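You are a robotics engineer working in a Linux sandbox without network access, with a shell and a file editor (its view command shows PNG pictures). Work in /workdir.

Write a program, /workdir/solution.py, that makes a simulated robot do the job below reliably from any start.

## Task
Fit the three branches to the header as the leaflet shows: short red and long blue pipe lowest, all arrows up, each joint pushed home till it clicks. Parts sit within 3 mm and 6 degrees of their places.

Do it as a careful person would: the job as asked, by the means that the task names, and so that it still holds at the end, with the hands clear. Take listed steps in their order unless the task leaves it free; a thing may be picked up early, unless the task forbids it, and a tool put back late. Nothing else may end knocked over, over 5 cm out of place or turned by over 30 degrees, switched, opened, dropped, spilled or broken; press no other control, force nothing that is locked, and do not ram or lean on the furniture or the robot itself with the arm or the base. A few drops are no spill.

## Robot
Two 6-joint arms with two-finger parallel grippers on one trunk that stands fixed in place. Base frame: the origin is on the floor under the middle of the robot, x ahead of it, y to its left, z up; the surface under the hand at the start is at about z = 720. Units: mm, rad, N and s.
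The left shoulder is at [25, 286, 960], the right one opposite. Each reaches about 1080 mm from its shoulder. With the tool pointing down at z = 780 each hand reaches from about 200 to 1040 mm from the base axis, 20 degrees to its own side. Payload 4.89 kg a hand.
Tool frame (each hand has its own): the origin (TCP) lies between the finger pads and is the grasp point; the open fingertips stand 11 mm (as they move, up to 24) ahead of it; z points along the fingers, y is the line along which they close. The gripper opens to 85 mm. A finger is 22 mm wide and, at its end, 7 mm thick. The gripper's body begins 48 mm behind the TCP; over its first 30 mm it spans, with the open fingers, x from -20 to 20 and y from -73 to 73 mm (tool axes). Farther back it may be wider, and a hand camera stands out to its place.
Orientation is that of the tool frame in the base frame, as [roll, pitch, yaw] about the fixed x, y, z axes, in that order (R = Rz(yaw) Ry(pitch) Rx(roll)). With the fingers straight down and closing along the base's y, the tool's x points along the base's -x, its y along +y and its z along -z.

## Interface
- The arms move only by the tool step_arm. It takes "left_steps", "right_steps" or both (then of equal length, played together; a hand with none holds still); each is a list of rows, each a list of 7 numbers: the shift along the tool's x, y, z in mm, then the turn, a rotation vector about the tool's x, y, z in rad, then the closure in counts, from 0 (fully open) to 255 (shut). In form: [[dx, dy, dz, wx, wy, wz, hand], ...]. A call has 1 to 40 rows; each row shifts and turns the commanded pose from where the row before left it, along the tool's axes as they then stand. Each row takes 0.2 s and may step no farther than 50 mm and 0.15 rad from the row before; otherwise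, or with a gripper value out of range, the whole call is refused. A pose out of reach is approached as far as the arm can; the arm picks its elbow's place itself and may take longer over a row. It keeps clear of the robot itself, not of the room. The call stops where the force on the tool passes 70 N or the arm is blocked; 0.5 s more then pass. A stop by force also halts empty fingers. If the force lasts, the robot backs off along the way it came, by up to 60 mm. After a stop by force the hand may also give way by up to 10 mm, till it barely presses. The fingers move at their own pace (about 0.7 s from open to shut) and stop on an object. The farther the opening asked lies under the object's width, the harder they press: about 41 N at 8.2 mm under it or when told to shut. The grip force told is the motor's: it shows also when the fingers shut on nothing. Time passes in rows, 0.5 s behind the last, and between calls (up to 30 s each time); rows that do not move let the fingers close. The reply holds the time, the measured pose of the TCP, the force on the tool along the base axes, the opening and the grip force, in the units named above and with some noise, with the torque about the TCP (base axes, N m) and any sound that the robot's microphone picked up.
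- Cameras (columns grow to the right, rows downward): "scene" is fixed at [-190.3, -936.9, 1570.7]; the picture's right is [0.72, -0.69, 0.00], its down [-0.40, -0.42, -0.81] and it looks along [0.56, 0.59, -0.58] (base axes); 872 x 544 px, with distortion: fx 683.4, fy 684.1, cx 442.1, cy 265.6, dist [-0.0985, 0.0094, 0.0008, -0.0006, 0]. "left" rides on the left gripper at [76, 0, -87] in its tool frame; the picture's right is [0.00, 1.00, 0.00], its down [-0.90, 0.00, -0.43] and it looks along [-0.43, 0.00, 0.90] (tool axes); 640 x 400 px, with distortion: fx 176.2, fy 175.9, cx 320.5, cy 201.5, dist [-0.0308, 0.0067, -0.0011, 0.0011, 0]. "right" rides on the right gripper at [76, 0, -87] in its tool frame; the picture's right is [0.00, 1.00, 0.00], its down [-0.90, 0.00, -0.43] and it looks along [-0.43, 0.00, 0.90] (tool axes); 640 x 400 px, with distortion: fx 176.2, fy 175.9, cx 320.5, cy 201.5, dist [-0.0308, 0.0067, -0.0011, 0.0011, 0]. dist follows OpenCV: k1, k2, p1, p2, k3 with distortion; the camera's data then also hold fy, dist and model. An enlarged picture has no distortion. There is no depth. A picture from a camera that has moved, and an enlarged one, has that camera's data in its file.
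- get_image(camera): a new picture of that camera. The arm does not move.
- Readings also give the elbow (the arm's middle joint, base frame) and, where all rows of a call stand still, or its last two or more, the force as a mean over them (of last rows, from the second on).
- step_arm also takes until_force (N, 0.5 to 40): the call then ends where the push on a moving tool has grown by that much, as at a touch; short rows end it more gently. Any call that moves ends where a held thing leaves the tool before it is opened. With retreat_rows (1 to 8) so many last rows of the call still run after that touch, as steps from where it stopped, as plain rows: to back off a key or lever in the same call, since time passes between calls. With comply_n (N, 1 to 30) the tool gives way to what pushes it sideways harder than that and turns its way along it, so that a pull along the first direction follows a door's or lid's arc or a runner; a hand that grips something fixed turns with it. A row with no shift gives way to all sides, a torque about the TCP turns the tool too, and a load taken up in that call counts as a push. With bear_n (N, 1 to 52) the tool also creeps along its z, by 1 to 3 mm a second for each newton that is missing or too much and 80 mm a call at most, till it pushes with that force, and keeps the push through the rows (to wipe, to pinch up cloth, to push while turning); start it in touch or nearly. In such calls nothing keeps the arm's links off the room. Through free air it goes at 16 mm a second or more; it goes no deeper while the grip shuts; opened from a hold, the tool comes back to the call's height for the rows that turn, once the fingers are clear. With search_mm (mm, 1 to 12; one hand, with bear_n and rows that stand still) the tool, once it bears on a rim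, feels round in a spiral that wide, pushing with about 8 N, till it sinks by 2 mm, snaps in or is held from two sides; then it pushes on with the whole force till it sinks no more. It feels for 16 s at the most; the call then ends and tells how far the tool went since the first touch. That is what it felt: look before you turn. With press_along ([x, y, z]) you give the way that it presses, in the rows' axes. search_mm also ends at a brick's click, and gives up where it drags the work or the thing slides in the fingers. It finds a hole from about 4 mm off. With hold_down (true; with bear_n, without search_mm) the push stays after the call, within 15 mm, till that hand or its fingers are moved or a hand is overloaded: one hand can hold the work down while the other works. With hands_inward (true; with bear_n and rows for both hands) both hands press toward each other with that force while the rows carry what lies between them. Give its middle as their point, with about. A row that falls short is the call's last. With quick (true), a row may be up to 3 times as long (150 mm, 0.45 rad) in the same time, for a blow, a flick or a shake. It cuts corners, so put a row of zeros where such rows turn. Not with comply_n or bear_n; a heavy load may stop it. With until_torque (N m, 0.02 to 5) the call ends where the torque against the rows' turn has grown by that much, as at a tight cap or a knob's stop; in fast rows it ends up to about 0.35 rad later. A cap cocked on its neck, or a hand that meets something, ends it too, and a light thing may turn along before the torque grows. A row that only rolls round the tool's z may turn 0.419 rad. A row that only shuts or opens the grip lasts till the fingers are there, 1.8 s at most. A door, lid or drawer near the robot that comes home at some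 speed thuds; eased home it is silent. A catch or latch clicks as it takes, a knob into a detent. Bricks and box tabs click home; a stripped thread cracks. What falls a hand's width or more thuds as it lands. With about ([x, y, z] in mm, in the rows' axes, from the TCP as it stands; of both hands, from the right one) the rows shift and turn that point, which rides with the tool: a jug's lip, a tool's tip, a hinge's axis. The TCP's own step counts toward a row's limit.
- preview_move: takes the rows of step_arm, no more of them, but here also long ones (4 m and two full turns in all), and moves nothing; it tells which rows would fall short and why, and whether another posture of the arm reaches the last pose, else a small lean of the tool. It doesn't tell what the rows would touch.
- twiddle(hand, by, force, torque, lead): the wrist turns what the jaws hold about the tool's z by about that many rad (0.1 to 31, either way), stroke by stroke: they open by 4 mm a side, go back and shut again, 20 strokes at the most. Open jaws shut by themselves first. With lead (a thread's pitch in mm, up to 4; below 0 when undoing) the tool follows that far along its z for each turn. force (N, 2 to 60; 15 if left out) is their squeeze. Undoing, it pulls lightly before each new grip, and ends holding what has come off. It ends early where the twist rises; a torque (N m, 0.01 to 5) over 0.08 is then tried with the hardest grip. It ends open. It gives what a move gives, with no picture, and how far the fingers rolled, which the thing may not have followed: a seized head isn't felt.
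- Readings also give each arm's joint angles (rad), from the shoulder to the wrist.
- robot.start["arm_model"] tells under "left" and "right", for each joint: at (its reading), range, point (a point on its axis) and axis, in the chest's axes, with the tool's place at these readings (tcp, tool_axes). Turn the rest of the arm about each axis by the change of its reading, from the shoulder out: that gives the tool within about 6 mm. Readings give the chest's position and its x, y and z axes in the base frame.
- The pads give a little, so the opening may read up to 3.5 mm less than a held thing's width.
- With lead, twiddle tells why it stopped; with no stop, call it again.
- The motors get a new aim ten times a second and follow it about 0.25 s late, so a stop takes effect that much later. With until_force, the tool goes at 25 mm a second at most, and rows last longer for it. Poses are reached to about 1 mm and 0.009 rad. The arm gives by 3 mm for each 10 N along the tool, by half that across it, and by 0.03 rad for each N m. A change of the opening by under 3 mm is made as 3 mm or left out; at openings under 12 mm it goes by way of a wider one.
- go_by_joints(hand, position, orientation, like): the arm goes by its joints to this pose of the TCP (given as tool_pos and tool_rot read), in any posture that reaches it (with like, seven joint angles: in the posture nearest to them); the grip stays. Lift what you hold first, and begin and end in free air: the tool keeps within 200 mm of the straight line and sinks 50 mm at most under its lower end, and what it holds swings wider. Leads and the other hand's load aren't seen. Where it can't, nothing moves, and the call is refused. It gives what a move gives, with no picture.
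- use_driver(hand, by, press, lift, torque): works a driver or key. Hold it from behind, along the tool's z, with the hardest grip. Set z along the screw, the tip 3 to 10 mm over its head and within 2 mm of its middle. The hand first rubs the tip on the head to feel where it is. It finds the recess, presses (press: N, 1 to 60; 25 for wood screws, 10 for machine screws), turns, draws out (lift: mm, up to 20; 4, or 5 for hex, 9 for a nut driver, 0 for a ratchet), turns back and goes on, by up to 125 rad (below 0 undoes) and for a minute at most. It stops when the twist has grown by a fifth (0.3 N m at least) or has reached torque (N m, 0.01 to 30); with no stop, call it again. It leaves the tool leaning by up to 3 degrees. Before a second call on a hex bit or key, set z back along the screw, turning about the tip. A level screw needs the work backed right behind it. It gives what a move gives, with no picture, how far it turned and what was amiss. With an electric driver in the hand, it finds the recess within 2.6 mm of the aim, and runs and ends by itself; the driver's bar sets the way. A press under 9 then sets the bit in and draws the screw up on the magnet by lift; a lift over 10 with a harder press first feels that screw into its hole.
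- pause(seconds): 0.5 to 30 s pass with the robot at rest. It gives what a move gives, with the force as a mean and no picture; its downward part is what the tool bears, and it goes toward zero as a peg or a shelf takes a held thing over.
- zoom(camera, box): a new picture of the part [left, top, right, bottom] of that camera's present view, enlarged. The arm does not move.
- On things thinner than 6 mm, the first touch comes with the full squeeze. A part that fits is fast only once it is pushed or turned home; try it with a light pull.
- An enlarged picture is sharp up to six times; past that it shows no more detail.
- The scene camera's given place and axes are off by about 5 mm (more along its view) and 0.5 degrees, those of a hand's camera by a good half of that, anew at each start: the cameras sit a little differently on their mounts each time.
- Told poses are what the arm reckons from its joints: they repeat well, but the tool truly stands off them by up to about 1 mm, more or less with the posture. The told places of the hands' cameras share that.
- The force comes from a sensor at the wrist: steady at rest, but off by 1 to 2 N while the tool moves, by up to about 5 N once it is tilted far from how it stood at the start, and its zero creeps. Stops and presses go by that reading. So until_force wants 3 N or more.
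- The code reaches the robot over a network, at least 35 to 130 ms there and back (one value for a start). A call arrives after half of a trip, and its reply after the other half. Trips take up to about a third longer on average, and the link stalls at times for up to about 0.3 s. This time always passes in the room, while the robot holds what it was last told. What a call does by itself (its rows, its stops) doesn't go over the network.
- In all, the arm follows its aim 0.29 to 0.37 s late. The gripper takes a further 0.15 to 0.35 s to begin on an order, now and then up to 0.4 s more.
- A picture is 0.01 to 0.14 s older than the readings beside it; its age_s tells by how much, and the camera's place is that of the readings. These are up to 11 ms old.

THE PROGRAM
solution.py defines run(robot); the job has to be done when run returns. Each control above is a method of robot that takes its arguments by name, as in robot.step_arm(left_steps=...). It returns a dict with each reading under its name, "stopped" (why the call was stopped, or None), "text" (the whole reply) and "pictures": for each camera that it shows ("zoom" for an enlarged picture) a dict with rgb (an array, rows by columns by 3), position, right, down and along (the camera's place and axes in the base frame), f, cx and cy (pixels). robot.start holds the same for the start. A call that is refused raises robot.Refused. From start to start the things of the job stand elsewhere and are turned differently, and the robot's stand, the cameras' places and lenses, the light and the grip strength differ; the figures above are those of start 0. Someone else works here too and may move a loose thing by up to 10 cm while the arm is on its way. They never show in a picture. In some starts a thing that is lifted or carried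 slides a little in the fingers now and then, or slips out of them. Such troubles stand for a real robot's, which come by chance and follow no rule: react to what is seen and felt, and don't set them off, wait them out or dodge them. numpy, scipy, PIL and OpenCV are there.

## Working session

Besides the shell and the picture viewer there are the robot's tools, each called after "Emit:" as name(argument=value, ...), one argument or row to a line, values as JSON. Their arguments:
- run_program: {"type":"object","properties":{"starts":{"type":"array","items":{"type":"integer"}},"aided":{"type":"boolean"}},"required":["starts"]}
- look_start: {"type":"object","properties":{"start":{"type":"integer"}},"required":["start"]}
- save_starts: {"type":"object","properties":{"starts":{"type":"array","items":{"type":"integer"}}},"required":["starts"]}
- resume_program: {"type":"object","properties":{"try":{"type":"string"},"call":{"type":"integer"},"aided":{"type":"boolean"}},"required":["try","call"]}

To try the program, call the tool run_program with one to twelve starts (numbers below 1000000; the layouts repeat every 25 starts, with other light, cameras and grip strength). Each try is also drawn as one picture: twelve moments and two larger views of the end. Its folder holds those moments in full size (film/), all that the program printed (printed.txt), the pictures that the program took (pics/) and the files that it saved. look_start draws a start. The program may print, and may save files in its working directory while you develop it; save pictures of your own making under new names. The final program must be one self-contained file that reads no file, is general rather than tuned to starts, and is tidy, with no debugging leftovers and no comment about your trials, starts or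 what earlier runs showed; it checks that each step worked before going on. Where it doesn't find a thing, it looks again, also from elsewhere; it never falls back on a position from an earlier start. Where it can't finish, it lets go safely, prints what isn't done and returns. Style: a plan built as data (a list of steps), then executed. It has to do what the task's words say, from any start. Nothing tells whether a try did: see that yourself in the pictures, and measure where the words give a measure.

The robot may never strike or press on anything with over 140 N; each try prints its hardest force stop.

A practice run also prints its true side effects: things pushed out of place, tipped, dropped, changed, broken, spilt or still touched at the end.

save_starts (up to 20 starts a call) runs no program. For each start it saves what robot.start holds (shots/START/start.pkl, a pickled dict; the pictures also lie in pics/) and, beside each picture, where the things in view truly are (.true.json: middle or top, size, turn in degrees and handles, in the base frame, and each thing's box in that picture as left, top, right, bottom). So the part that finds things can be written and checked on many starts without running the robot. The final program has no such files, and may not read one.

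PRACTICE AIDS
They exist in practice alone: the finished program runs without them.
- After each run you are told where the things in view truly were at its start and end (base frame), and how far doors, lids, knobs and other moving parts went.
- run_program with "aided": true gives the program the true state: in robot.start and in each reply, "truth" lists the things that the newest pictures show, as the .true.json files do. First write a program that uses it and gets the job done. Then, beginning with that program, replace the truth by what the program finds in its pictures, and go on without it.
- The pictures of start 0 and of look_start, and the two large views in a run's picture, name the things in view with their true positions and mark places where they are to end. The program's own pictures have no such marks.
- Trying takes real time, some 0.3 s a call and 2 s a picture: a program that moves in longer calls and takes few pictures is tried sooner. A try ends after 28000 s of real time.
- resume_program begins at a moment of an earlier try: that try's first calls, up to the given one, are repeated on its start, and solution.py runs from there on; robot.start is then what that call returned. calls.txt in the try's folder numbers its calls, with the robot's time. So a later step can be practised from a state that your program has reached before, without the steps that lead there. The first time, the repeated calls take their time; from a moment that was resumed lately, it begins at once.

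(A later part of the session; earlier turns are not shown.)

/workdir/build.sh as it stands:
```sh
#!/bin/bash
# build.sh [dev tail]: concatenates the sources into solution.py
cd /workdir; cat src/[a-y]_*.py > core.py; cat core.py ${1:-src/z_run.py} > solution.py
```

```bash
cd /workdir && cat src/f_grip.py
```

```text
# ---------------------------------------------------------------- choosing a grip

STAND_OFF = 60.0
FITTING_SLANTS = (48, 55, 62, 69, 75)
MOVING_SLANTS = (45, 60, 75, 90, 105, 120, 135)


@dataclass
class Room:
    """What a hand has to keep clear of. It may come close to the floors' tops."""
    floors: list
    things: list

    @property
    def solids(self):
        return self.floors + self.things

    def near(self, point, radius):
        return Room(*([s for s in solids if s.distance(point) < radius] for solids in (self.floors, self.things)))

    def margin(self, points):
        """How far the points could be off before they touch something, up to 4.5 mm."""
        if distances(self.floors, points, 5.0).min() < 0.6:
            return 0.0
        return min(distances(self.things, points, 4.5).min(), distances(self.floors, points + 4 * UP, 4.5).min())


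@dataclass(frozen=True)
class Grip:
    """A way to hold a part across its axis.

    along: where on the axis. around: the side that the hand comes from. slant: the angle between the
    hand and the part's top end. reach: how far the fingertips pass the axis. mirrored: camera toward the top.
    """
    part: Part
    along: float
    around: float
    slant: float
    reach: float
    mirrored: bool

    @cached_property
    def width(self):
        return 2 * self.part.radius_at(self.along)

    @cached_property
    def tool(self):
        """The tool's pose in the part's frame."""
        z = -(np.cos(self.slant) * UP + np.sin(self.slant) * level(self.around))
        p = self.along * UP - (fingertip(self.width) - self.reach) * z
        return Pose(p, axes(z, UP if self.mirrored else -UP))

    def contact(self):
        return pad_contact(replace(self, mirrored=False, around=self.around * self.part.hexagon))


class EndGrip(Grip):
    """A way to hold a part by its two ends; along is then a shift to the side."""

    @cached_property
    def width(self):
        return self.part.length

    @cached_property
    def tool(self):
        z, side = -level(self.around), level(self.around + np.pi / 2)
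        p = self.along * side - (fingertip(self.width) - self.reach) * z
        return Pose(p, axes(z, side if self.mirrored else -side))

    def contact(self):
        return 16.0


@lru_cache(maxsize=None)
def pad_contact(grip):
    """The length along which both pads bear on the part; 0 where something else meets them first."""
    points = grip.tool.local(grip.part.fine_points)
    gap = np.abs(points[:, 1]) - grip.width / 2
    outside = np.maximum(np.abs(points[:, 0]) - 11, points[:, 2] - fingertip(grip.width))
    if (gap[outside < 1.0] > 0.45).any():
        return 0.0
    heights = grip.part.fine_points[(outside < 0) & (gap > -0.45), 2]
    return float(np.ptp(heights)) if len(heights) else 0.0


def grips_for(part, pose, fitting):
    """(cost, grip) for the grips from above on a part in this pose, the handiest first."""
    found, half = [], part.length / 2 - 3
    places = np.linspace(-half, half, int(half / 2.2) + 1)
    manners = list(product((6, 4, 2), (False, True)))
    slants = np.radians(FITTING_SLANTS if fitting else MOVING_SLANTS)
    for around, slant in product(np.radians(np.arange(0, 360, 7.5)), slants):
        tool = pose @ Grip(part, 0, around, slant, 0, False).tool
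        roll, steepness = abs(np.arcsin(tool.y[2])), np.arccos(-tool.z[2])
        if roll > 0.7 or steepness > 1.15:
            continue
        cost = 2.5 * roll + (2 * abs(slant - np.radians(62)) if fitting else 0.6 * steepness)
        found += [(cost + 0.008 * abs(along) + 0.12 * (6 - reach)
                   + fitting * (0.8 * mirrored + 0.08 * max(0, 8 - half - along)),
                   Grip(part, along, around, slant, reach, mirrored))
                  for along, (reach, mirrored) in product(places, manners)]
        if np.isclose(slant, np.pi / 2) and part.length < 77 and abs(pose.z[2]) < 0.5:
            found += [(cost + 0.4 + 0.08 * abs(shift) + 0.2 * (6 - reach),
                       EndGrip(part, shift, around, slant, reach + 1, mirrored))
                      for shift, (reach, mirrored) in product((0, 3, -3, 6, -6), manners)]
    return sorted(found, key=lambda pair: pair[0])


@dataclass
class Pick:
    """Which arm takes a part how, with what opening, and the pose in which it leaves it."""
    cost: float
    arm: Arm
    grip: Grip
    opening: float
    goal: Pose


def cheapest(options):
    return min(options, key=lambda option: option[0], default=None)


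def finger_room(grip, tool, room):
    """(cost, opening) of the best opening for reaching round the part; None where the fingers don't fit."""
    if room.margin(tool(finger_points(round(grip.width)))) < 0.9:
        return None
    options = []
    for play, cost in ((16, 0.0), (10, 0.15), (6, 0.5), (4, 1.2)):
        opening = min(85, round(grip.width + play))
        points = finger_points(opening)
        if distances(grip.part.solids, grip.tool(points), 3.0).min() > 1.2:
            margin = room.margin(tool(points))
            if margin > 0.9:
                options.append((cost + 4 / margin - 4 / 4.5, opening))
            if margin > 4:
                break
    return cheapest(options)


def arm_cost(arm, tool, opening, room, least_gap=4.0):
    """How awkward it is for the arm to come to this pose from its stand-off; None where it can't."""
    poses = tool, tool.shifted(-STAND_OFF * tool.z), tool.shifted(STAND_OFF * UP)
    if any(arm.joints(pose) is None or abs(arm.twist(pose)) > MAX_TWIST - 0.06 for pose in poses):
        return None
    solids = room.solids + arm.other.parked
    gap = min(arm.clearance(pose, opening, solids, fingers=k == 1) for k, pose in enumerate(poses))
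    if gap < least_gap:
        return None
    span = arm.joints(tool)[1] - arm.shoulder
    strain = max(0, np.linalg.norm(span) - 700) / 120 + max(0, 320 - np.linalg.norm(span[:2])) / 60
    strain += max(0, -arm.side * tool.p[1] - 50) / 400
    strain += 1.5 * sum(end.near(poses[1], 70, 0.4) for end in arm.dead_ends)
    return 5 / gap + strain + 3 * max(0, abs(tool.z @ arm.wrist(tool.p, tool.z)[1]) - 0.7)


def best_pick(sighting, fitting, arms, room, destination, limit, shunned=()):
    """The best way, cheaper than the limit, to take the part to its destination; or None.

    destination(arm, grip) gives (cost, the part's pose there), or None.
    """
    best, close = None, room.near(sighting.pose.p, 110)
    for cost, grip in grips_for(sighting.part, sighting.pose, fitting):
        if cost > limit - 0.25:
            break
        contact = grip.contact()
        tool = sighting.pose @ grip.tool
        fingers = contact > 11 and finger_room(grip, tool, close)
        if not fingers:
            continue
        cost += fingers[0] + 0.07 * max(0, 22 - contact)
        for arm in arms:
            own = cost + sum(0.5 * (tried.arm is arm) + 1.0 * (tried.grip == grip) for tried in shunned)
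            leaving = own < limit - 0.25 and destination(arm, grip)
            coming = leaving and own + leaving[0] < limit and arm_cost(arm, tool, fingers[1], room)
            if coming and own + coming + leaving[0] < limit:
                limit = own + coming + leaving[0]
                best = Pick(limit, arm, grip, fingers[1], leaving[1])
    return best


def seating(part, seat, room):
    """The destination of a part that is to be fitted: its seat, turned as the hand needs or the leaflet shows."""
    costs = {}

    def cost_at(arm, tool, opening, spare):
        if room.near(tool.p, 70).margin(tool(finger_points(opening))) < 1.0 + spare:
            return None
        cost = arm_cost(arm, tool, opening, room, 2.5 + spare)
        return cost and cost + 0.25 * angle_between(-tool.z * (1, 1, 0), level(np.pi - 0.6 * arm.side))

    def destination(arm, grip):
        if part.hexagon:
            spins = [np.pi] if part.handle else sorted([0, np.pi], key=lambda s: np.cos(s + grip.around))
        else:
            spins = np.pi - arm.side * np.radians([35, 0, 65, -30, 90]) - grip.around
        options = []
        for spin in spins:
            goal = seat @ Pose(R=turn(spin * UP))
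            tool = goal @ grip.tool
            key = arm, *np.round(tool.p / 3), *np.round(tool.R.ravel(), 2)
            if key not in costs:
                costs[key] = cost_at(arm, tool, round(grip.width + 8), spare=3.0 if isinstance(grip, Grip) else 0.0)
            if costs[key]:
                options.append((costs[key], goal))
                if costs[key] < 0.4:
                    break
        return cheapest(options)

    return destination


def laying(part, spots, room):
    """The destination of a part that is to be laid on one of the free spots, handy for a new grip."""
    lean = np.arctan2(part.radius_at(-part.length) - part.radius_at(part.length), part.length - JOINT_DEPTH)
    faces = np.radians((90, -90, 30, -30) if part.handle else range(30, 360, 60))

    def destination(arm, grip):
        top = max(faces, key=lambda face: np.cos(face - grip.around)) if part.hexagon else grip.around
        options = []
        for (rank, spot), heading in product(enumerate(spots), np.radians([90, 45, -90, -45]) * arm.side):
            R = axes(np.cos(lean) * level(heading) - np.sin(lean) * UP, UP) @ turn(-top * UP)
            pose = Pose(spot - UP * (part.points @ R.T)[:, 2].min(), R)
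            drop = max(0.0, spot[2] + 0.8 - (pose @ grip.tool)(finger_points(round(grip.width + 6)))[:, 2].min())
            if drop > 10 or options and cheapest(options)[0] < 0.4 + 0.05 * rank + 0.15 * drop:
                break
            cost = arm_cost(arm, pose.shifted(drop * UP) @ grip.tool, grip.width + 6, room)
            if cost:
                options.append((cost + 0.05 * rank + 0.15 * drop, pose.shifted(drop * UP)))
        return cheapest(options)

    return destination


def drag_for(sighting, arms, room):
    """(arm, tool pose, opening, shift) for pulling a hemmed-in part, under two fingertips, to where it is free."""
    part, pose = sighting.part, sighting.pose
    radius, top = part.radius_at(0), unit(UP - pose.z * pose.z[2])
    opening, around = round(0.7 * radius), np.arctan2(top @ pose.y, top @ pose.x)
    touch = pose.p + top * (0.94 * radius + fingertip(opening))
    room = room.near(pose.p, 420)
    solids = room.things + [Solid(s.pose.shifted(-4 * UP), s.half) for s in room.floors]
    points = pose(part.points)
    least = min(1.0, distances(solids, points).min() - 0.3)
    grips = [Grip(part, share * part.length, around, np.pi / 2, 4, False) for share in (0, 0.35, -0.35)]
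    for length, heading in product(np.geomspace(15, 300, 18), np.radians(np.arange(0, 360, 15))):
        shift = length * level(heading + np.arctan2(pose.z[1], pose.z[0]))
        path = np.linspace(0, 1, int(length / 5) + 2)[:, None] * shift
        if distances(solids, points + path[:, None]).min() < least:
            continue
        if distances(room.floors, pose.p + path - radius * UP).max() > 2.5:
            continue
        if max(room.margin((pose.shifted(shift) @ g.tool)(finger_points(round(g.width + 8)))) for g in grips) < 4:
            continue
        for arm, way in product(arms, (1, -1)):
            tool = Pose(touch, axes(-top, way * pose.z))
            if all(arm_cost(arm, tool.shifted(step), opening, room) for step in (path[0], path[len(path) // 2], shift)):
                return arm, tool, opening, shift
    return None
```

```bash
cd /workdir && cat src/g_bench.py
```

```text
# ---------------------------------------------------------------- moving about and looking

# Looks at the header for the cameras' seats: tool's lean and its heading, wrist twist, distance.
CALIBRATION_LOOKS = ((0.0, 0.0, 0.5, 210), (0.0, 0.0, 2.0, 290), (0.0, 0.0, -1.1, 290),
                     (0.65, 0.0, 0.4, 230), (0.78, -1.2, -0.7, 260), (0.78, -0.7, 2.6, 260))
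# Places of the camera over each half of the kit: for the usual survey, and for one from elsewhere.
SURVEYS = (((-190, 140), (-190, 400), (50, 400), (215, 380), (70, 140)),
           ((-290, 60), (-260, 330), (-120, 540), (150, 520), (190, 290), (0, 260), (120, 30), (-60, 60)))


def bearing(azimuth, elevation):
    return np.cos(elevation) * level(azimuth) + np.sin(elevation) * UP


def corners(middle, half):
    return np.add(middle, np.array(list(product((-1, 1), repeat=3))) * half)


def high_ways(arm, start, goal):
    """Lists of stops between two poses: none at first, then higher and higher over the table."""
    def lifted(pose, height, back):
        return Pose((max(min(pose.p[0], 400), pose.p[0] - back), pose.p[1], max(pose.p[2], height)), pose.R)

    yield []
    top = max(start.p[2], goal.p[2])
    for height, back in product((top, top + 50, top + 110, 1100, 1170), (0, 130)):
        rise = [lifted(start, height, 0), lifted(start, height, back)]
        fall = [lifted(goal, height, back), lifted(goal, height, 0)]
        yield rise + fall
        yield rise + [arm.posed((rise[1].p + fall[0].p) / 2, -UP, (arm.twist(start) + arm.twist(goal)) / 2)] + fall


def skim(poses, clear):
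    """The poses, each raised no more than it takes to be clear; None where that can't be done."""
    rises, rise = [], 0
    for pose in poses:
        while rise > 0 and clear(pose.shifted((rise - 10) * UP)):
            rise -= 10
        while not clear(pose.shifted(rise * UP)):
            rise += 10
            if rise > 380:
                return None
        rises.append(rise)
    ramp = -45.0 * np.maximum(np.abs(np.arange(-8, 9)) - 1, 0)
    return [pose.shifted(rise * UP) for pose, rise in zip(poses, ndimage.grey_dilation(rises, structure=ramp))]


def low_ways(arm, start, goal, clear):
    """Lists of stops that keep a load low and turn it upright late: a round part that falls far rolls far."""
    height = min(start.p[2], goal.p[2])
    first, last = (Pose((*pose.p[:2], height), pose.R) for pose in (start, goal))
    flat = -bearing(np.arctan2(-goal.z[1], -goal.z[0]), np.arcsin(-start.z[2]))
    span = np.linalg.norm(first.p - last.p)
    near, front = (arm.posed(p, flat, arm.twist(goal))
                   for p in (last.p + (first.p - last.p) * min(1, 110 / (span + 1)), last.p - (110, 0, 0)))
    corner = Pose((min(front.p[0], first.p[0]), first.p[1], height), first.R)
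    courses = [[first, last]] + [[first, near, last], [first, front, last], [first, corner, front, last]] * int(span > 30)
    ways = [skim([first] + [pose for a, b in zip(course, course[1:]) for pose in arm.between(a, b, 20.0)], clear)
            for course in courses]
    return sorted(filter(None, ways), key=lambda way: sum((pose.p[2] - TABLE_Z) ** 2 for pose in way))


def winding_ways(arm, start, goal, clear):
    """Lists of stops found by trying steps out from both ends, for where the plain ways are barred."""
    def passable(a, b):
        return all(clear(pose) for pose in arm.between(a, b, 32.0)[::-1])

    random = np.random.default_rng(len(arm.dead_ends))
    trees = [[start]], [[goal]]
    for attempt in range(400):
        paths, others = trees[attempt % 2], trees[1 - attempt % 2]
        path = paths[int(len(paths) * random.random() ** 0.5)]
        stop = arm.posed(path[-1].p + random.normal((0, 0, 30), 50), path[-1].z + random.normal((0, 0, -0.3), 0.3),
                         0.8 * arm.twist(path[-1]))
        if len(path) < 6 and passable(path[-1], stop):
            paths.append(path + [stop])
            other = others[random.integers(len(others))]
            if passable(stop, other[-1]):
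                way = paths[-1][1:] + other[:0:-1]
                yield way if paths is trees[0] else way[::-1]


class Bench:
    """What is known about the table, and the moves and looks that go by it."""

    def __init__(self, robot):
        self.arms = left, right = [Arm(robot, "left"), Arm(robot, "right")]
        left.other, right.other = right, left
        self.kit = None
        self.floors = [TABLE.placed(Pose((TABLE_Z + LEAFLET_HEIGHT) * UP))]
        self.fixtures, self.clutter, self.overview = [], [], []
        self.loose, self.fitted, self.last_seen = {}, {}, {}
        self.stale = False

    def room(self, *without):
        parts = [s for s in (*self.loose.values(), *self.fitted.values()) if s.part not in without]
        return Room(self.floors, self.fixtures + self.clutter + [solid for s in parts for solid in s.solids()])

    def blockers(self, part):
        """The solids that may hide the part."""
        return self.floors[3:] + [s for s in self.room(part).things if isinstance(s, Solid)]

    def route(self, arm, goal, load=None, hard=False):
        """Poses that lead to the goal clear of everything, one a row; None if there are none, even on a hard search."""
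        start = arm.pose
        solids = self.room().solids + arm.other.solids(arm.other.pose)
        ends = [(end.p, arm.clearance(end, arm.width, solids, load)) for end in (start, goal)]
        step, margin = (32.0, 16.0) if load is None else (9.0, 12.0)

        def clear(pose, spare=0.0):
            needs = [gap - 2 + 0.1 * np.linalg.norm(pose.p - p) for p, gap in ends if np.isfinite(gap)]
            return arm.clearance(pose, arm.width, solids, load) >= min(margin, *needs) + spare

        def rows(stops):
            legs = (arm.between(a, b, step) + [b] * (load is None) for a, b in zip(stops, stops[1:]))
            return list(chain(*legs))

        if not np.isfinite(ends[1][1]) or any(end.near(goal, 15, 0.1) for end in arm.dead_ends):
            return None
        low = [] if load is None else low_ways(arm, start, goal, lambda pose: clear(pose, 1.5))
        ways = chain(low, high_ways(arm, start, goal), winding_ways(arm, start, goal, clear) if hard else ())
        routes = (rows([start] + way + [goal]) for way in ways)
        free = (poses for poses in routes if all(clear(pose) for pose in poses[::-1]))
        return next(filter(arm.can_follow, islice(free, 8)), None)

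    def drive(self, arm, poses):
        """Follows a route; a goal that the arm did not get to is not tried again."""
        if not arm.follow(poses) or not arm.pose.near(poses[-1], 8, 0.1):
            note("  stopped at", self.kit and self.kit.local(arm.pose.p), arm.pose.z, arm.width, arm.reading["text"][-330:])
            if arm.closure == 255 and (arm.empty or "held thing" in str(arm.reading["stopped"])):
                raise Trouble(f"the part slipped out of the {arm.name} hand")
            arm.dead_ends.append(poses[-1])
            raise Trouble(f"the {arm.name} hand stopped on its way")

    def travel(self, arm, goal, load=None):
        """Moves the tool through free air; load holds the points of what it carries, in the tool's frame."""
        poses = self.route(arm, goal, load)
        if poses is None and arm.other.closure < 255:
            self.park(arm.other)
        poses = poses or self.route(arm, goal, load, hard=True)
        if poses is None:
            arm.dead_ends.append(goal)
            raise Trouble(f"no free way for the {arm.name} hand")
        self.drive(arm, poses)

    def park(self, arm):
        """Takes the hand out of the way; where the other one hinders that, the other one goes first."""
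        for mover in (arm, arm.other, arm):
            if arm.pose.near(arm.rest, 10, 0.1):
                return
            poses = (mover is arm or mover.closure < 255) and self.route(mover, mover.rest, hard=True)
            if poses:
                mover.follow(poses)
        if not arm.pose.near(arm.rest, 10, 0.1):
            raise Trouble(f"the {arm.name} hand did not get out of the way")

    def go_to_see(self, arm, points, bearings, distance, blockers=()):
        """Brings the camera to where it sees the points along one of the bearings; tells whether it could."""
        middle = np.mean(points, 0)
        solids = self.room().solids + arm.other.solids(arm.other.pose)
        twists = sorted(np.arange(-2.8, 2.9, 0.4), key=lambda twist: abs(twist - 0.7 * arm.twist(arm.pose)))
        for way in bearings:
            eye = middle + distance * way
            if distances(blockers, np.linspace(middle + 25 * way, eye, 30), 20.0).min() < 14:
                continue
            leans = (0.0, 0.6, 1.0) if way[2] > 0.8 else (0.6, 1.0, 0.3)
            poses = (arm.with_camera_at(eye, (lean - 1) * UP - lean * way, twist) for lean, twist in product(leans, twists))
            pose = next((p for p in poses if arm.sees(p, points) and arm.clearance(p, arm.width, solids) > 24), None)
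            route = pose and self.route(arm, pose)
            if route:
                self.drive(arm, route)
                return True
        return False

    def view(self, arm, points, bearings, distance, blockers=()):
        """A list with one picture of the points, or with none where the hand finds no place for it."""
        return [arm.look(points)] if self.go_to_see(arm, points, bearings, distance, blockers) else []

    def find_header(self):
        """Finds the kit, the leaflets and the true seats of the cameras."""
        for x, y in ((600, 260), (480, 200), (680, 340)):
            views = []
            for arm in sorted(self.arms, key=lambda a: a.side * a.pose.p[1]):
                self.travel(arm, arm.posed((x, y * arm.side, 1110), -UP, 0.2 * arm.side))
                views.append(arm.look())
            kit = find_kit(views)
            if kit is not None and self.study_header(kit, views):
                return
        raise Trouble("the header is not in sight")

    def study_header(self, kit, overviews):
        self.furnish(kit, overviews)
        self.floors.append(box((-400, 400), (-700, 700), (0, 105)).placed(kit))
        outline, views = kit(corners((-10, 0, 55), (25, 110, 30))), []
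        for arm in self.arms:
            self.park(arm.other)
            for lean, heading, twist, distance in CALIBRATION_LOOKS:
                z = -bearing(np.pi + heading * arm.side, np.pi / 2 - lean)
                sight = arm.posed(kit.p, z, twist * arm.side).R @ unit((-0.25 * (lean > 0), 0, 1))
                pose = arm.with_camera_at(kit((0, 0, 65)) - distance * sight, z, twist * arm.side)
                route = arm.clearance(pose, arm.width, self.room().solids) > 15 and self.route(arm, pose)
                if route:
                    self.drive(arm, route)
                    views.append(arm.look(outline))
        kit, scores = calibrate(kit, views, self.arms)
        note("calibration", kit.p, scores, *[np.r_[a.mount.p, Rotation.from_matrix(a.mount.R).as_rotvec()] for a in self.arms])
        if np.median(scores) < 0.45:
            for arm in self.arms:
                arm.mount = Pose()
            return False
        self.furnish(kit, overviews)
        return True

    def furnish(self, kit, overviews):
        self.kit = kit
        self.floors = [solid.placed(kit) for solid in (TABLE, BOARD, STAND, RACK)]
        self.fixtures = find_backdrop(kit, overviews) + HEADER.placed(kit) + [peg.placed(kit) for peg in PEGS]

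    def survey(self, eyes, mistaken=()):
        """Looks over the table from these places and finds the parts that are not fitted yet."""
        views = []
        for arm in sorted(self.arms, key=lambda a: a.side * a.pose.p[1]):
            self.park(arm.other)
            for x, y in eyes:
                spot = self.kit((x, y * arm.side, 20))
                pose = Pose(spot + 385 * UP - np.diag([-1, 1, -1]) @ CAMERA_AT, np.diag([-1, 1, -1]))
                route = self.route(arm, pose)
                if route:
                    self.drive(arm, route)
                    views.append(arm.look(corners(spot + (20, 0, 0), (150, 150, 0))))
        self.loose = {name: s for name, s in self.loose.items() if s.pose.p[2] > self.kit.p[2] + RIM}
        self.overview, self.clutter, self.stale = views, [], False
        wanted = [part for name, part in PARTS.items() if name not in self.fitted and name not in self.loose]
        for sighting in find_parts(wanted, self.chart(views), self.blockers(None), list(mistaken)):
            self.loose[sighting.part.name] = sighting
            note("  found", sighting.part.name, self.kit.local(sighting.pose.p), sighting.pose.z, sighting.score, sighting.sureness)
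        self.clutter = [Clutter(self.chart(views))]

    def chart(self, views):
        """The table's colours, without the things that are known."""
        known = self.blockers(None)[1:] + [label.placed(self.kit) for label in LABELS]
        return Chart(self.kit, (-400, 340), (-660, 660), 2, views, lambda cells: ground(cells) + AXIS_HEIGHT, known)

    def arms_for(self, point):
        """Both arms, the one on the point's side first; each is given room in its turn."""
        for arm in sorted(self.arms, key=lambda a: -a.side * (point[1] - self.kit.p[1] / 2)):
            self.park(arm.other)
            arm.open_to(max(60, arm.width))
            yield arm

    def search(self, part):
        """Looks from several sides at the spots that show the part's colours: it may stand or lean there."""
        blockers = self.blockers(part)
        for spot in colour_spots(part, self.chart(self.overview), self.last_seen.get(part.name, self.kit.p)):
            points, views = corners(spot + 20 * UP, (50, 50, 35)), []
            for arm, side in ((arm, side) for arm in self.arms_for(spot) for side in (1.3, 0, -1.3)):
                bearings = [bearing(np.pi + side + swing, height) for height in (0.9, 1.15) for swing in (0, 0.4, -0.4)]
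                views += self.view(arm, points, bearings, 290, blockers)
                if len(views) == 3:
                    break
            upright = spot + (part.length / 2 - AXIS_HEIGHT) * UP
            sighting = views and find_propped(part, [upright], views, blockers)
            if sighting:
                self.loose[part.name] = sighting
                self.clutter = [Clutter(self.chart(self.overview))]
                return

    def inspect(self, sighting):
        """Looks at a loose part from close by; gives a new sighting and the pictures, or None if it isn't there."""
        part, pose = sighting.part, sighting.pose
        points = pose(corners((0, 0, 0), (part.radius + 6, part.radius + 6, part.length / 2 + 8)))
        if abs(pose.z[2]) < 0.7:
            across = np.arctan2(pose.z[1], pose.z[0]) + np.pi / 2
            looks = [[bearing(across + side + swing, height) for height in heights for swing in (0, 0.6, -0.6)]
                     for heights in ((1.2, 1.35, 1.5), (0.85, 1.0)) for side in (0, np.pi)]
        else:
            looks = [[bearing(np.pi + side + swing, height) for height in (0.7, 0.9, 1.1) for swing in (0, 0.4, -0.4)]
                     for side in (0.75, -0.75, 1.9, -1.9)]
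        views, blockers = [], self.blockers(part)
        for arm in self.arms_for(pose.p):
            for bearings in looks:
                new = self.view(arm, points, bearings, 205, blockers) or self.view(arm, points, bearings, 290, blockers)
                views += new
                if new and len(views) >= 2:
                    sighting = examine(part, pose, views, blockers)
                    note("  inspect", part.name, self.kit.local(sighting.pose.p), sighting.pose.z, sighting.score, sighting.sureness)
                    if sighting.score > 0.45 and sighting.sureness > 0.15:
                        return sighting, views
                    if sighting.score < 0.25:
                        return None
            if len(views) >= 3:
                break
        return None

    def confirm(self, part, mistaken):
        """Tells whether the part is where it is thought to be, and brings its pose up to date; else forgets it."""
        sighting = self.loose.get(part.name)
        found = sighting and self.inspect(sighting)
        if found:
            self.loose[part.name], views = found
            self.last_seen[part.name] = found[0].pose.p
            self.refresh_neighbours(part, views)
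        elif sighting:
            mistaken.append(self.loose.pop(part.name))
        return bool(found)

    def locate(self, part):
        """Brings the part's pose up to date, looking further and further for it."""
        if not self.stale and self.confirm(part, []):
            return
        mistaken = []
        for eyes in (SURVEYS[0], SURVEYS[1], SURVEYS[0] + SURVEYS[1]):
            self.survey(eyes, mistaken)
            if self.confirm(part, mistaken):
                return
            self.search(part)
            if self.confirm(part, mistaken):
                return
        raise Trouble(f"the {part.name} is not in sight")

    def refresh_neighbours(self, part, views):
        """Corrects the poses of the parts next to this one, as far as the pictures show them."""
        own = self.loose[part.name]
        for other in self.loose.values():
            if other is not own and distances(other.solids(), own.pose(part.points)).min() < 30:
                pose, scores = fit_pose(other.part, other.pose, views, (2, 2, 2, 0.04, 0.04, 1e-4), self.blockers(other.part))
                if scores.min() > 0.45:
                    other.pose = pose
```

```bash
cd /workdir && cat src/h_work.py src/i_plan.py src/z_run.py
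```

```text
# ---------------------------------------------------------------- handling the parts

LIFT, HOVER = 30.0, 6.5
MAX_SPIN = 0.05
REGRIP_COST = 2.2


@dataclass
class Hold:
    """A part in a hand; like a grip, it knows the tool's pose in the part's frame."""
    arm: Arm
    part: Part
    tool: Pose

    @property
    def pose(self):
        return self.arm.pose @ self.tool.inv()

    @pose.setter
    def pose(self, pose):
        self.tool = pose.inv() @ self.arm.pose

    @property
    def width(self):
        return self.arm.width

    @property
    def around(self):
        return float(np.arctan2(-self.tool.z[1], -self.tool.z[0]))


def spread_of(part, shift, tilt):
    """How far a guess at a part's pose may be off, for fit_pose."""
    return np.array([shift, shift, 1.4 * shift, tilt, tilt, 1.5 * tilt if part.hexagon else 1e-4])


class Fitter(Bench):
    """Takes the parts and fits them."""

    def __init__(self, robot):
        super().__init__(robot)
        self.held = None
        self.tried = []
        self.near_joint = False

    def seat(self, part):
        return self.kit @ seat_of(*place_of(part))

    def base_of(self, part):
        """The shape that the part is pushed onto, and its pose."""
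        branch, layer = place_of(part)
        if layer == 0:
            return SOCKET, self.kit @ Pose((0, BRANCH_Y[branch], RIM))
        below = self.fitted[BRANCHES[branch][layer - 1]]
        return below.part, below.pose

    def to_seat(self, part):
        return seating(part, self.seat(part), self.room(part))

    def to_free_spot(self, part):
        room, spots, chosen = self.room(part), self.clutter[0].spots, []
        origin = (self.held or self.loose[part.name]).pose.p
        detour = np.linalg.norm(spots - self.seat(part).p, axis=1) + 0.5 * np.linalg.norm(spots - origin, axis=1)
        for spot in spots[np.argsort(detour)]:
            if all(np.linalg.norm(spot - other) > 55 for other in chosen):
                chosen += [spot] * int(distances(room.things, spot[None] + 12 * UP, 100.0)[0] > 72)
        return laying(part, chosen[:14], room)

    def plan_pick(self, part, fitting, limit, ignoring=None):
        destination = self.to_seat(part) if fitting else self.to_free_spot(part)
        tried = [pick for pick in self.tried if pick.grip.part is part]
        return best_pick(self.loose[part.name], fitting, self.arms, self.room(part, ignoring), destination, limit, tried)

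    # ---- taking and laying down

    def last_look(self, arm, sighting):
        """The loose part's pose as this hand sees it just before it reaches for it."""
        def place(_, change):
            return Pose(sighting.pose.p + (*change[:2], 0), turn(change[2] * UP) @ sighting.pose.R)

        part = sighting.part
        view = arm.look(sighting.pose(1.2 * part.points))
        change, scores = align(part, [view], place, (1.5, 1.5, 0.02), self.blockers(part))
        note("  last look", change, scores)
        if scores[0] < 0.33 or np.linalg.norm(change[:2]) > 4:
            raise Trouble(f"the {part.name} has moved")
        return place(view, change)

    def take(self, pick):
        """Reaches for a loose part, grips it and lifts it."""
        arm, grip, part = pick.arm, pick.grip, pick.grip.part
        note("  pick", part.name, arm.name, type(grip).__name__, pick.cost, "s", grip.along, "th", np.degrees(grip.slant), "reach", grip.reach, grip.mirrored, "open", pick.opening)
        sighting = self.loose[part.name]
        self.tried.append(pick)
        self.park(arm.other)
        arm.open_to(max(pick.opening, 60))
        tool = sighting.pose @ grip.tool
        self.travel(arm, tool.shifted(-STAND_OFF * tool.z))
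        pose = self.last_look(arm, sighting)
        tool = pose @ grip.tool
        arm.open_to(pick.opening)
        near = tool.shifted(-26 * tool.z)
        if arm.move(near, 12.0, until_force=12):
            arm.settle(near, 0.4)
            arm.move(tool, 4.0, until_force=6)
        note("  down", tool.local(arm.pose.p), bool(arm.reading["stopped"]), arm.force)
        if tool.local(arm.pose.p)[2] < -1.5 - grip.reach / 2:
            raise Trouble(f"the fingers met something next to the {part.name}")
        arm.open_to(0)
        note("  shut", arm.width, grip.width, arm.force, arm.reading[arm.name + "_grasp_force"])
        if not -3.5 < arm.width - grip.width < 2.5:
            raise Trouble(f"the grip on the {part.name} is not sound")
        del self.loose[part.name]
        self.held = Hold(arm, part, pose.inv() @ arm.pose)
        way_out = pose.z * np.sign(pose.z[2]) if abs(pose.z[2]) > 0.75 else UP
        if not arm.move(arm.pose.shifted(LIFT * way_out), 6.0):
            note("  stopped at", arm.pose.p - tool.p, arm.width, arm.reading["stopped"])
            raise Trouble(f"the {part.name} did not come up")
        self.check_hold()

    def check_hold(self):
        """Measures how the part sits in the fingers."""
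        hold, part = self.held, self.held.part
        if hold.arm.empty:
            raise Trouble(f"the {part.name} slipped out")
        views = [hold.arm.look(hold.pose(part.points * (1.5, 1.5, 1.4)))]
        pose, scores = fit_pose(part, hold.pose, views, spread_of(part, 1.2, 0.03))
        if scores[0] < 0.62:
            slides = product((0, 8, -8, 16, -16), (0, 0.25, -0.25))
            starts = [hold.arm.pose.nudged([0, 0, 0, 0, swing, 0]) @ hold.tool.inv() @ Pose(slide * UP) for slide, swing in slides]
            fits = [fit_pose(part, start, views, spread_of(part, 3, 0.1), guesses=80) for start in starts]
            pose, scores = max([(pose, scores + 0.03)] + fits, key=lambda fit: fit[1][0])
        note("  in hand", hold.arm.pose.R.T @ (pose.p - hold.pose.p), np.degrees(angle_between(pose.z, hold.pose.z)), scores)
        if scores[0] < 0.35:
            raise Trouble(f"the {part.name} does not show in the fingers")
        hold.pose = pose

    def carry(self, destination, height):
        """Brings the held part to this height over its destination; gives the pose that it is to have there."""
        hold = self.held
        for _ in range(3):
            choice = destination(hold.arm, hold)
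            if choice is None:
                break
            above = choice[1].shifted(height * UP)
            self.travel(hold.arm, above @ hold.tool, hold.tool.local(hold.part.points))
            self.check_hold()
            if np.linalg.norm(hold.pose.p - above.p) < 5 and angle_between(hold.pose.z, above.z) < 0.07:
                return choice[1]
        raise Trouble(f"the {hold.part.name} does not sit well in the fingers")

    def let_go(self, arm):
        """Opens the fingers and draws the hand back."""
        self.held = None
        arm.open_to(min(85, max(arm.width, 20) + 9))
        arm.move(arm.pose.shifted(-STAND_OFF * arm.pose.z), 15.0, until_force=15)

    def lay_down(self):
        hold = self.held
        goal = self.carry(self.to_free_spot(hold.part), 20)
        hold.arm.move(goal.shifted(-1.0 * UP) @ hold.tool, 4.0, until_force=4)
        note("  laid", hold.pose.p - goal.p, bool(hold.arm.reading["stopped"]), self.kit.local(goal.p))
        self.loose[hold.part.name] = Sighting(hold.part, goal, 1.0, 1.0)
        self.let_go(hold.arm)

    def drag(self, part):
        """Pulls a part that the fingers cannot get round to where they can."""
        plan = drag_for(self.loose[part.name], self.arms, self.room(part))
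        if plan is None:
            raise Trouble(f"there is no way to get at the {part.name}")
        arm, tool, opening, shift = plan
        note("  drag", part.name, arm.name, shift)
        self.park(arm.other)
        self.travel(arm, tool.shifted(-STAND_OFF * tool.z))
        tool = tool.shifted(self.last_look(arm, self.loose[part.name]).p - self.loose[part.name].pose.p)
        arm.open_to(opening)
        arm.move(tool.shifted(3 * tool.z), 4.0, until_force=4)
        arm.move(arm.pose.shifted(shift), 4.0, bear_n=5)
        note("  dragged", arm.pose.p - tool.p, arm.force, arm.reading["stopped"])
        arm.move(arm.pose.shifted(-STAND_OFF * tool.z), 10.0)
        self.loose[part.name].pose = self.loose[part.name].pose.shifted(shift)

    def make_room(self, part):
        """Moves a neighbour that is in the way of the fingers, or else the part itself."""
        points = self.loose[part.name].pose(part.points)
        for other in list(self.loose.values()):
            if other.part is not part and distances(other.solids(), points).min() < 25:
                if self.plan_pick(part, False, 3.0, ignoring=other.part):
                    self.locate(other.part)
                    pick = self.plan_pick(other.part, False, 5.0)
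                    if pick:
                        self.take(pick)
                        return self.lay_down()
        return self.drag(part)

    # ---- fitting

    def watch(self, points):
        """Brings the free arm to where it sees the points from another side than the holding one; a list of it."""
        holder = self.held.arm
        arm, taken = holder.other, np.arctan2(-holder.pose.z[1], -holder.pose.z[0])
        sides = sorted((1, -1), key=lambda side: -level(taken + side * 1.4) @ (-1, 0.8 * arm.side, 0))
        blockers = self.blockers(None) + [solid.placed(holder.pose) for solid in palm_solids(22)]
        for distance, side in product((250, 320, 400), sides):
            bearings = [bearing(taken + side * apart, height)
                        for height in (0.45, 0.7) for apart in (1.3, 1.0, 1.7, 0.8, 2.1)]
            if self.go_to_see(arm, points, bearings, distance, blockers):
                return [arm]
        return []

    def line_up(self, goal, watchers):
        """Brings the held part upright and right over its joint, by pictures of both; gives the seat as seen."""
        hold, part = self.held, self.held.part
        base, base_pose = self.base_of(part)
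        lift, foot = (JOINT_DEPTH + HOVER) * UP, -part.length / 2 * UP
        for _ in range(5):
            points = np.vstack([hold.pose(part.points), corners(goal(foot), (15, 15, 8))])
            views = [arm.look(points) for arm in [hold.arm] + watchers]
            others = self.blockers(base) + [s.placed(hold.arm.pose) for s in hand_solids(hold.width)[:10]]
            pose, scores = fit_pose(part, hold.pose, views, spread_of(part, 1.5, 0.02), others)
            if scores.mean() < 0.42:
                note("  line up weak", scores)
                hold.arm.move(hold.arm.pose.shifted(20 * UP), 10.0)
                self.check_hold()
                hold.arm.move(goal.shifted(lift) @ hold.tool, 5.0, until_force=8)
                continue
            hold.pose = pose
            if part.arrow and np.subtract(*arrow_match(part, pose, views)) < -0.15:
                raise Trouble(f"the arrows on the {part.name} point down")
            others = [s for s in others if s.distance(base_pose.p - 5 * UP) > 0] + part.placed(pose)
            seen, found = fit_pose(base, base_pose, views, (1.5, 1.5, 1, 0.002, 0.002, 1e-4), others)
            seat = Pose(goal.p + (seen.p - base_pose.p) * (found.mean() > 0.35), goal.R if part.hexagon else axes(UP, pose.x))
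            off = pose(foot) - seat(foot) - lift
            skew = Rotation.from_matrix(seat.R.T @ pose.R).magnitude()
            note("  line up", off, np.degrees(skew), scores, "base", seen.p - base_pose.p, found)
            hold.arm.settle(seat.shifted(lift) @ hold.tool, 0.25)
            if np.linalg.norm(off[:2]) < 1.0 and skew < 0.025:
                return seat
        raise Trouble(f"the {part.name} does not come into line")

    def square_up(self, seat, watchers):
        """Turns a valve that is part way in its joint till it faces as it should."""
        hold = self.held
        for _ in range(2):
            views = [arm.look(hold.pose(hold.part.points)) for arm in [hold.arm] + watchers]
            hand = [solid.placed(hold.arm.pose) for solid in hand_solids(hold.width)[:10]]
            pose, scores = fit_pose(hold.part, hold.pose, views, (1, 1, 1, 0.01, 0.01, 0.06), self.blockers(None) + hand)
            spin = np.arcsin(pose.x @ seat.y)
            note("  spin", np.degrees(spin), scores)
            if scores.mean() < 0.5 or abs(spin) < 0.015:
                return
            hold.pose = pose
            hold.arm.move(Pose(pose.p, turn(-spin * UP) @ pose.R) @ hold.tool, 1.0)

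    def push_in(self, seat, watchers, feel):
        """Lowers the held part into its joint and pushes till it clicks; tells whether it has entered.

        A valve would slide and turn in the fingers, so it is only set on its catch, to be pressed from above.
        """
        hold, arm = self.held, self.held.arm

        def proud():
            return hold.pose.p[2] - seat.p[2]

        def lower(depth, force):
            arm.move(arm.pose.shifted(-depth * UP), 3.0, until_force=force)
            note("  lower", depth, force, hold.pose.p - seat.p, arm.force, bool(arm.reading["stopped"]), arm.clicked)
            if arm.empty and not arm.clicked:
                raise Trouble(f"the {hold.part.name} slipped out")

        arm.clicked = False
        lower(proud() - 8, 8)
        if proud() > JOINT_DEPTH - 4 and feel:
            arm.play([np.zeros(6)] * 3, bear_n=10, search_mm=4, press_along=(-UP @ arm.pose.R).tolist())
            note("  search", hold.pose.p - seat.p, arm.reading["stopped"], arm.clicked)
        if proud() > JOINT_DEPTH - 4:
            return False
        if hold.part.hexagon and not arm.clicked:
            lower(proud() - 1.5, 8)
            self.square_up(seat, watchers)
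        for force in (26, 34):
            if not arm.clicked and not hold.part.hexagon:
                lower(max(proud(), 0) + 5.5, force)
        return arm.clicked or proud() < JOINT_DEPTH - 8

    def insert(self):
        """Carries the held part to its joint, pushes it in and lets go; tells whether it clicked."""
        hold, part, arm = self.held, self.held.part, self.held.arm
        self.near_joint = True
        goal = self.carry(self.to_seat(part), JOINT_DEPTH + 20)
        hover = goal.shifted((JOINT_DEPTH + HOVER) * UP)
        watchers = self.watch(corners(hover.p - 12 * UP, (14, 14, part.length / 2 + 12)))
        for feel in (False, True, True):
            arm.move(hover @ hold.tool, 6.0, until_force=15)
            if self.push_in(self.line_up(goal, watchers), watchers, feel):
                self.let_go(arm)
                return goal, arm.clicked, [a.look(goal(1.3 * part.points)) for a in [arm] + watchers]
        raise Trouble(f"the {part.name} does not go into its joint")

    def press_home(self, part, pose):
        """Presses from above on a part that stands in its joint; tells whether it clicked."""
        room, opening = self.room(part), max(0, round(2 * part.radius_at(part.length) - 13))
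        top = pose.p + UP * (part.length / 2 + fingertip(opening))
        options = [(arm_cost(arm, tool, opening, room), arm, tool) for arm in self.arms
                   for tool in (Pose(top, axes(-UP, level(k * np.pi / 4))) for k in range(8))]
        best = cheapest([option for option in options if option[0]])
        if best is None:
            raise Trouble(f"no hand gets over the {part.name}")
        _, arm, tool = best
        self.loose[part.name] = Sighting(part, pose, 1.0, 1.0)
        self.park(arm.other)
        arm.open_to(opening)
        self.travel(arm, tool.shifted(30 * UP))
        arm.clicked = False
        arm.move(tool.shifted(-35 * UP), 4.0, until_force=36)
        note("  pressed", arm.pose.p - tool.p, arm.force, bool(arm.reading["stopped"]), arm.clicked)
        arm.move(tool.shifted(STAND_OFF * UP), 15.0)
        arm.open_to(60)
        return arm.clicked

    def in_joint(self, part, views, guess):
        """The part's pose, if the pictures show it standing in its joint the right way round; else None."""
        fits = [fit_pose(part, guess.shifted(rise * UP), views, spread_of(part, 1.5, 0.02), self.blockers(part))
                for rise in (0, 5, 10, 15)]
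        pose, scores = max(fits, key=lambda fit: fit[1].mean())
        note("  in joint", pose.p - guess.p, np.degrees(angle_between(pose.z, UP)), "spin", np.degrees(pose.x @ guess.y), scores)
        upright = pose.z[2] > 0.996 and np.linalg.norm((pose.p - guess.p)[:2]) < 3
        return pose if scores.mean() > 0.42 and upright and abs(pose.x @ guess.y) < MAX_SPIN else None

    def views_of_joint(self, part):
        seat = self.seat(part)
        arm = max(self.arms, key=lambda a: a.side * self.kit.local(seat.p)[1])
        self.park(arm.other)
        arm.open_to(60)
        points = corners(seat.p + 8 * UP, (20, 20, part.length / 2 + 12))
        return [view for side in (0.7, -0.7) for view in self.view(
            arm, points, [bearing(np.pi + k * side, height) for k in (1, 0.6) for height in (0.5, 0.8)], 230)]

    def finish(self, part, goal, clicked, views):
        """Makes sure that the part which stands in its joint is home."""
        for pressed in (False, True, True):
            pose = self.in_joint(part, views, goal)
            if pose is None:
                views = self.views_of_joint(part)
                pose = self.in_joint(part, views, goal) if views else None
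            if pose is None and not clicked:
                break
            if pose is None or pose.p[2] - goal.p[2] < (3.0 if clicked else 2.0) and (clicked or pressed):
                self.loose.pop(part.name, None)
                self.fitted[part.name] = Sighting(part, goal, 1.0, 1.0)
                self.near_joint = False
                return
            clicked = self.press_home(part, pose)
            views = self.views_of_joint(part)
        raise Trouble(f"the {part.name} is not home")

    def left_in_joint(self, part):
        """Sees whether the part has dropped onto its joint, and finishes it if it stands there as it should."""
        views, seat = self.views_of_joint(part), self.seat(part)
        found = views and find_propped(part, [seat.p + rise * UP for rise in (2, 10, 18)], views, self.blockers(part))
        if found:
            self.loose[part.name], self.near_joint = found, False
            pose = found.pose
            turned = part.hexagon and abs(pose.x @ seat.y) > MAX_SPIN or part.handle and pose.x @ seat.x > 0
            if pose.z[2] > 0.997 and np.linalg.norm((pose.p - seat.p)[:2]) < 2.5 and not turned:
                self.finish(part, Pose(seat.p, axes(UP, pose.x)), False, views)

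    def fit(self, part):
        """Gets the part into its place, by way of a free spot where it cannot be taken well as it lies."""
        if self.near_joint:
            self.left_in_joint(part)
        for _ in range(4):
            if part.name in self.fitted:
                return
            self.locate(part)
            self.near_joint = False
            direct = self.plan_pick(part, True, 6.0)
            moving = None
            if direct is None or direct.cost > REGRIP_COST + 0.8:
                moving = self.plan_pick(part, False, direct.cost - REGRIP_COST if direct else 5.5)
            if moving:
                self.take(moving)
                self.lay_down()
            elif direct:
                self.take(direct)
                self.finish(part, *self.insert())
            else:
                self.make_room(part)
        if part.name not in self.fitted:
            raise Trouble(f"the {part.name} cannot be taken")

    def recover(self):
        """Gets the hands free after a trouble; a part that is still held is laid down."""
        self.stale = True
        hold = self.held
        if hold:
            self.last_seen[hold.part.name] = hold.pose.p
        if hold and not hold.arm.empty:
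            if hold.arm.move(hold.arm.pose.shifted(40 * UP), 8.0, until_force=12):
                try:
                    return self.lay_down()
                except Trouble:
                    hold.arm.move(hold.arm.pose.shifted(-300 * UP), 5.0, until_force=4)
        for arm in self.arms:
            if arm.clearance(arm.pose, arm.width, self.room().solids) < 20 or hold and arm is hold.arm:
                self.let_go(arm)
            arm.open_to(60)
        return None

    def clear_hands(self):
        for arm in self.arms:
            self.park(arm)

# ---------------------------------------------------------------- the plan

@dataclass
class Step:
    title: str
    action: object
    arguments: tuple = ()
    tries: int = 3


def build_plan(fitter):
    """The leaflet's layers from the bottom up; the middle branch goes first, while there is room beside it."""
    steps = [Step("find the header", fitter.find_header), Step("find the parts", fitter.survey, (SURVEYS[0],))]
    for layer, branch in product(range(4), ("blue", "red", "white")):
        part = PARTS[BRANCHES[branch][layer]]
        steps.append(Step(f"fit the {part.name} to the {branch} branch", fitter.fit, (part,), tries=8))
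    return steps + [Step("clear the hands", fitter.clear_hands)]


def carry_out(step, fitter):
    """Tries the step until it has worked; tells whether it did."""
    for _ in range(step.tries):
        note("==", step.title, max(a.reading["time_s"] for a in fitter.arms))
        try:
            step.action(*step.arguments)
            return True
        except (Trouble, ValueError) as trouble:
            print(f"{step.title}: {trouble}")
            fitter.recover()
    return False


def run(robot):
    fitter = Fitter(robot)
    plan = build_plan(fitter)
    for index, step in enumerate(plan):
        if not carry_out(step, fitter):
            carry_out(plan[-1], fitter)
            print("Not done:", "; ".join(left.title for left in plan[index:-1] or plan[-1:]))
            return
    print("All three branches are fitted.")


def note(*items):
    np.set_printoptions(suppress=True, linewidth=200)
    with open("notes.txt", "a") as f:
        print(*[np.round(v, 2) if isinstance(v, (float, np.ndarray, np.floating)) else v for v in items], file=f)


_print = print


def print(*items, file=None):
    _print(*items, file=file)
    if file is None:
        note("!!", *items)


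_recover = Fitter.recover
_dumps = []


def recover(self):
    import copyreg, pickle
    robot = self.arms[0].robot
    if len(_dumps) < 14:
        _dumps.append(1)
        saved = [(a.robot, a.reading) for a in self.arms]
        views, self.overview = self.overview, []
        for c in self.clutter:
            c.chart.views = []
        for a in self.arms:
            a.robot, a.reading = None, {k: v for k, v in a.reading.items() if k != "pictures"}
        class P(pickle.Pickler):
            def persistent_id(self, obj):
                return obj.__name__ if isinstance(obj, type) and obj.__module__ == Fitter.__module__ else "part:" + obj.name if isinstance(obj, Part) else None
        try:
            P(open(f"state{len(_dumps)}.pkl", "wb"), 2).dump((type(self), self.__dict__))
        except Exception as e:
            note("dump failed", repr(e))
        for a, (r, d) in zip(self.arms, saved):
            a.robot, a.reading = r, d
        self.overview = views
    return _recover(self)


Fitter.recover = recover
```

```bash
cd /workdir && ./build.sh && python3 -c "import solution" && cp solution.py v/sol_029.py && ls runs | tail -5 && cat dev/tail_near.py dev/tail_fault.py
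```

```text
024_start57
028_start158
028_start51
028_start52
028_start78


_insert = Fitter.insert
_rng = []
_count = {}


def insert(self):
    """drops every part near the header a few times"""
    hold = self.held; arm = hold.arm; part = hold.part
    if not _rng:
        _rng.append(np.random.default_rng(int(abs(arm.lens["cx"]) * 1000)))
    rng = _rng[0]
    _count[part.name] = _count.get(part.name, 0) + 1
    if _count[part.name] > DROPS:
        return _insert(self)
    self.near_joint = True
    goal = self.to_seat(part)(arm, hold)[1].shifted((JOINT_DEPTH + 20) * UP)
    route = self.route(arm, goal @ hold.tool, hold.tool.local(part.points), hard=True)
    if not route:
        return _insert(self)
    near = [k for k, p in enumerate(route) if np.linalg.norm(((p @ hold.tool.inv()).p - goal.p)[:2]) < 70]
    k = int(rng.choice(near))
    arm.follow(route[:k + 1])
    note("  FORCED DROP", part.name, self.kit.local(hold.pose.p), hold.pose.z)
    arm.open_to(arm.width + 14)
    arm.play([np.zeros(6)] * 4)
    arm.open_to(0)
    raise Trouble("forced drop")


DROPS = 1
Fitter.insert = insert


_drive = Bench.drive
_rng = []


def drive(self, arm, poses):
    if not _rng:
        _rng.append(np.random.default_rng(int(abs(arm.lens["cx"]) * 1000)))
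    rng = _rng[0]
    if arm.closure == 255 and len(poses) > 12 and len(_rng) < 7 and rng.random() < 0.4:
        _rng.append(1)
        k = int(rng.uniform(0.15, 1.0) * (len(poses) - 4))
        arm.follow(poses[:max(1, k - 3)])
        rows = arm.rows_for(poses[max(1, k - 3):k + 4])
        shut = [255] * 2 + [110] * 10
        arm.reading = arm.robot.step_arm(**{arm.name + "_steps": [[float(v) for v in r] + [c] for r, c in zip(rows, shut)]})
        note("  FORCED DROP", self.held.part.name, self.kit.local(self.held.pose.p), self.held.pose.z)
        arm.closure = 110
        arm.play([np.zeros(6)] * 3)
        arm.open_to(0)
        raise Trouble("forced drop")
    return _drive(self, arm, poses)


Bench.drive = drive
```

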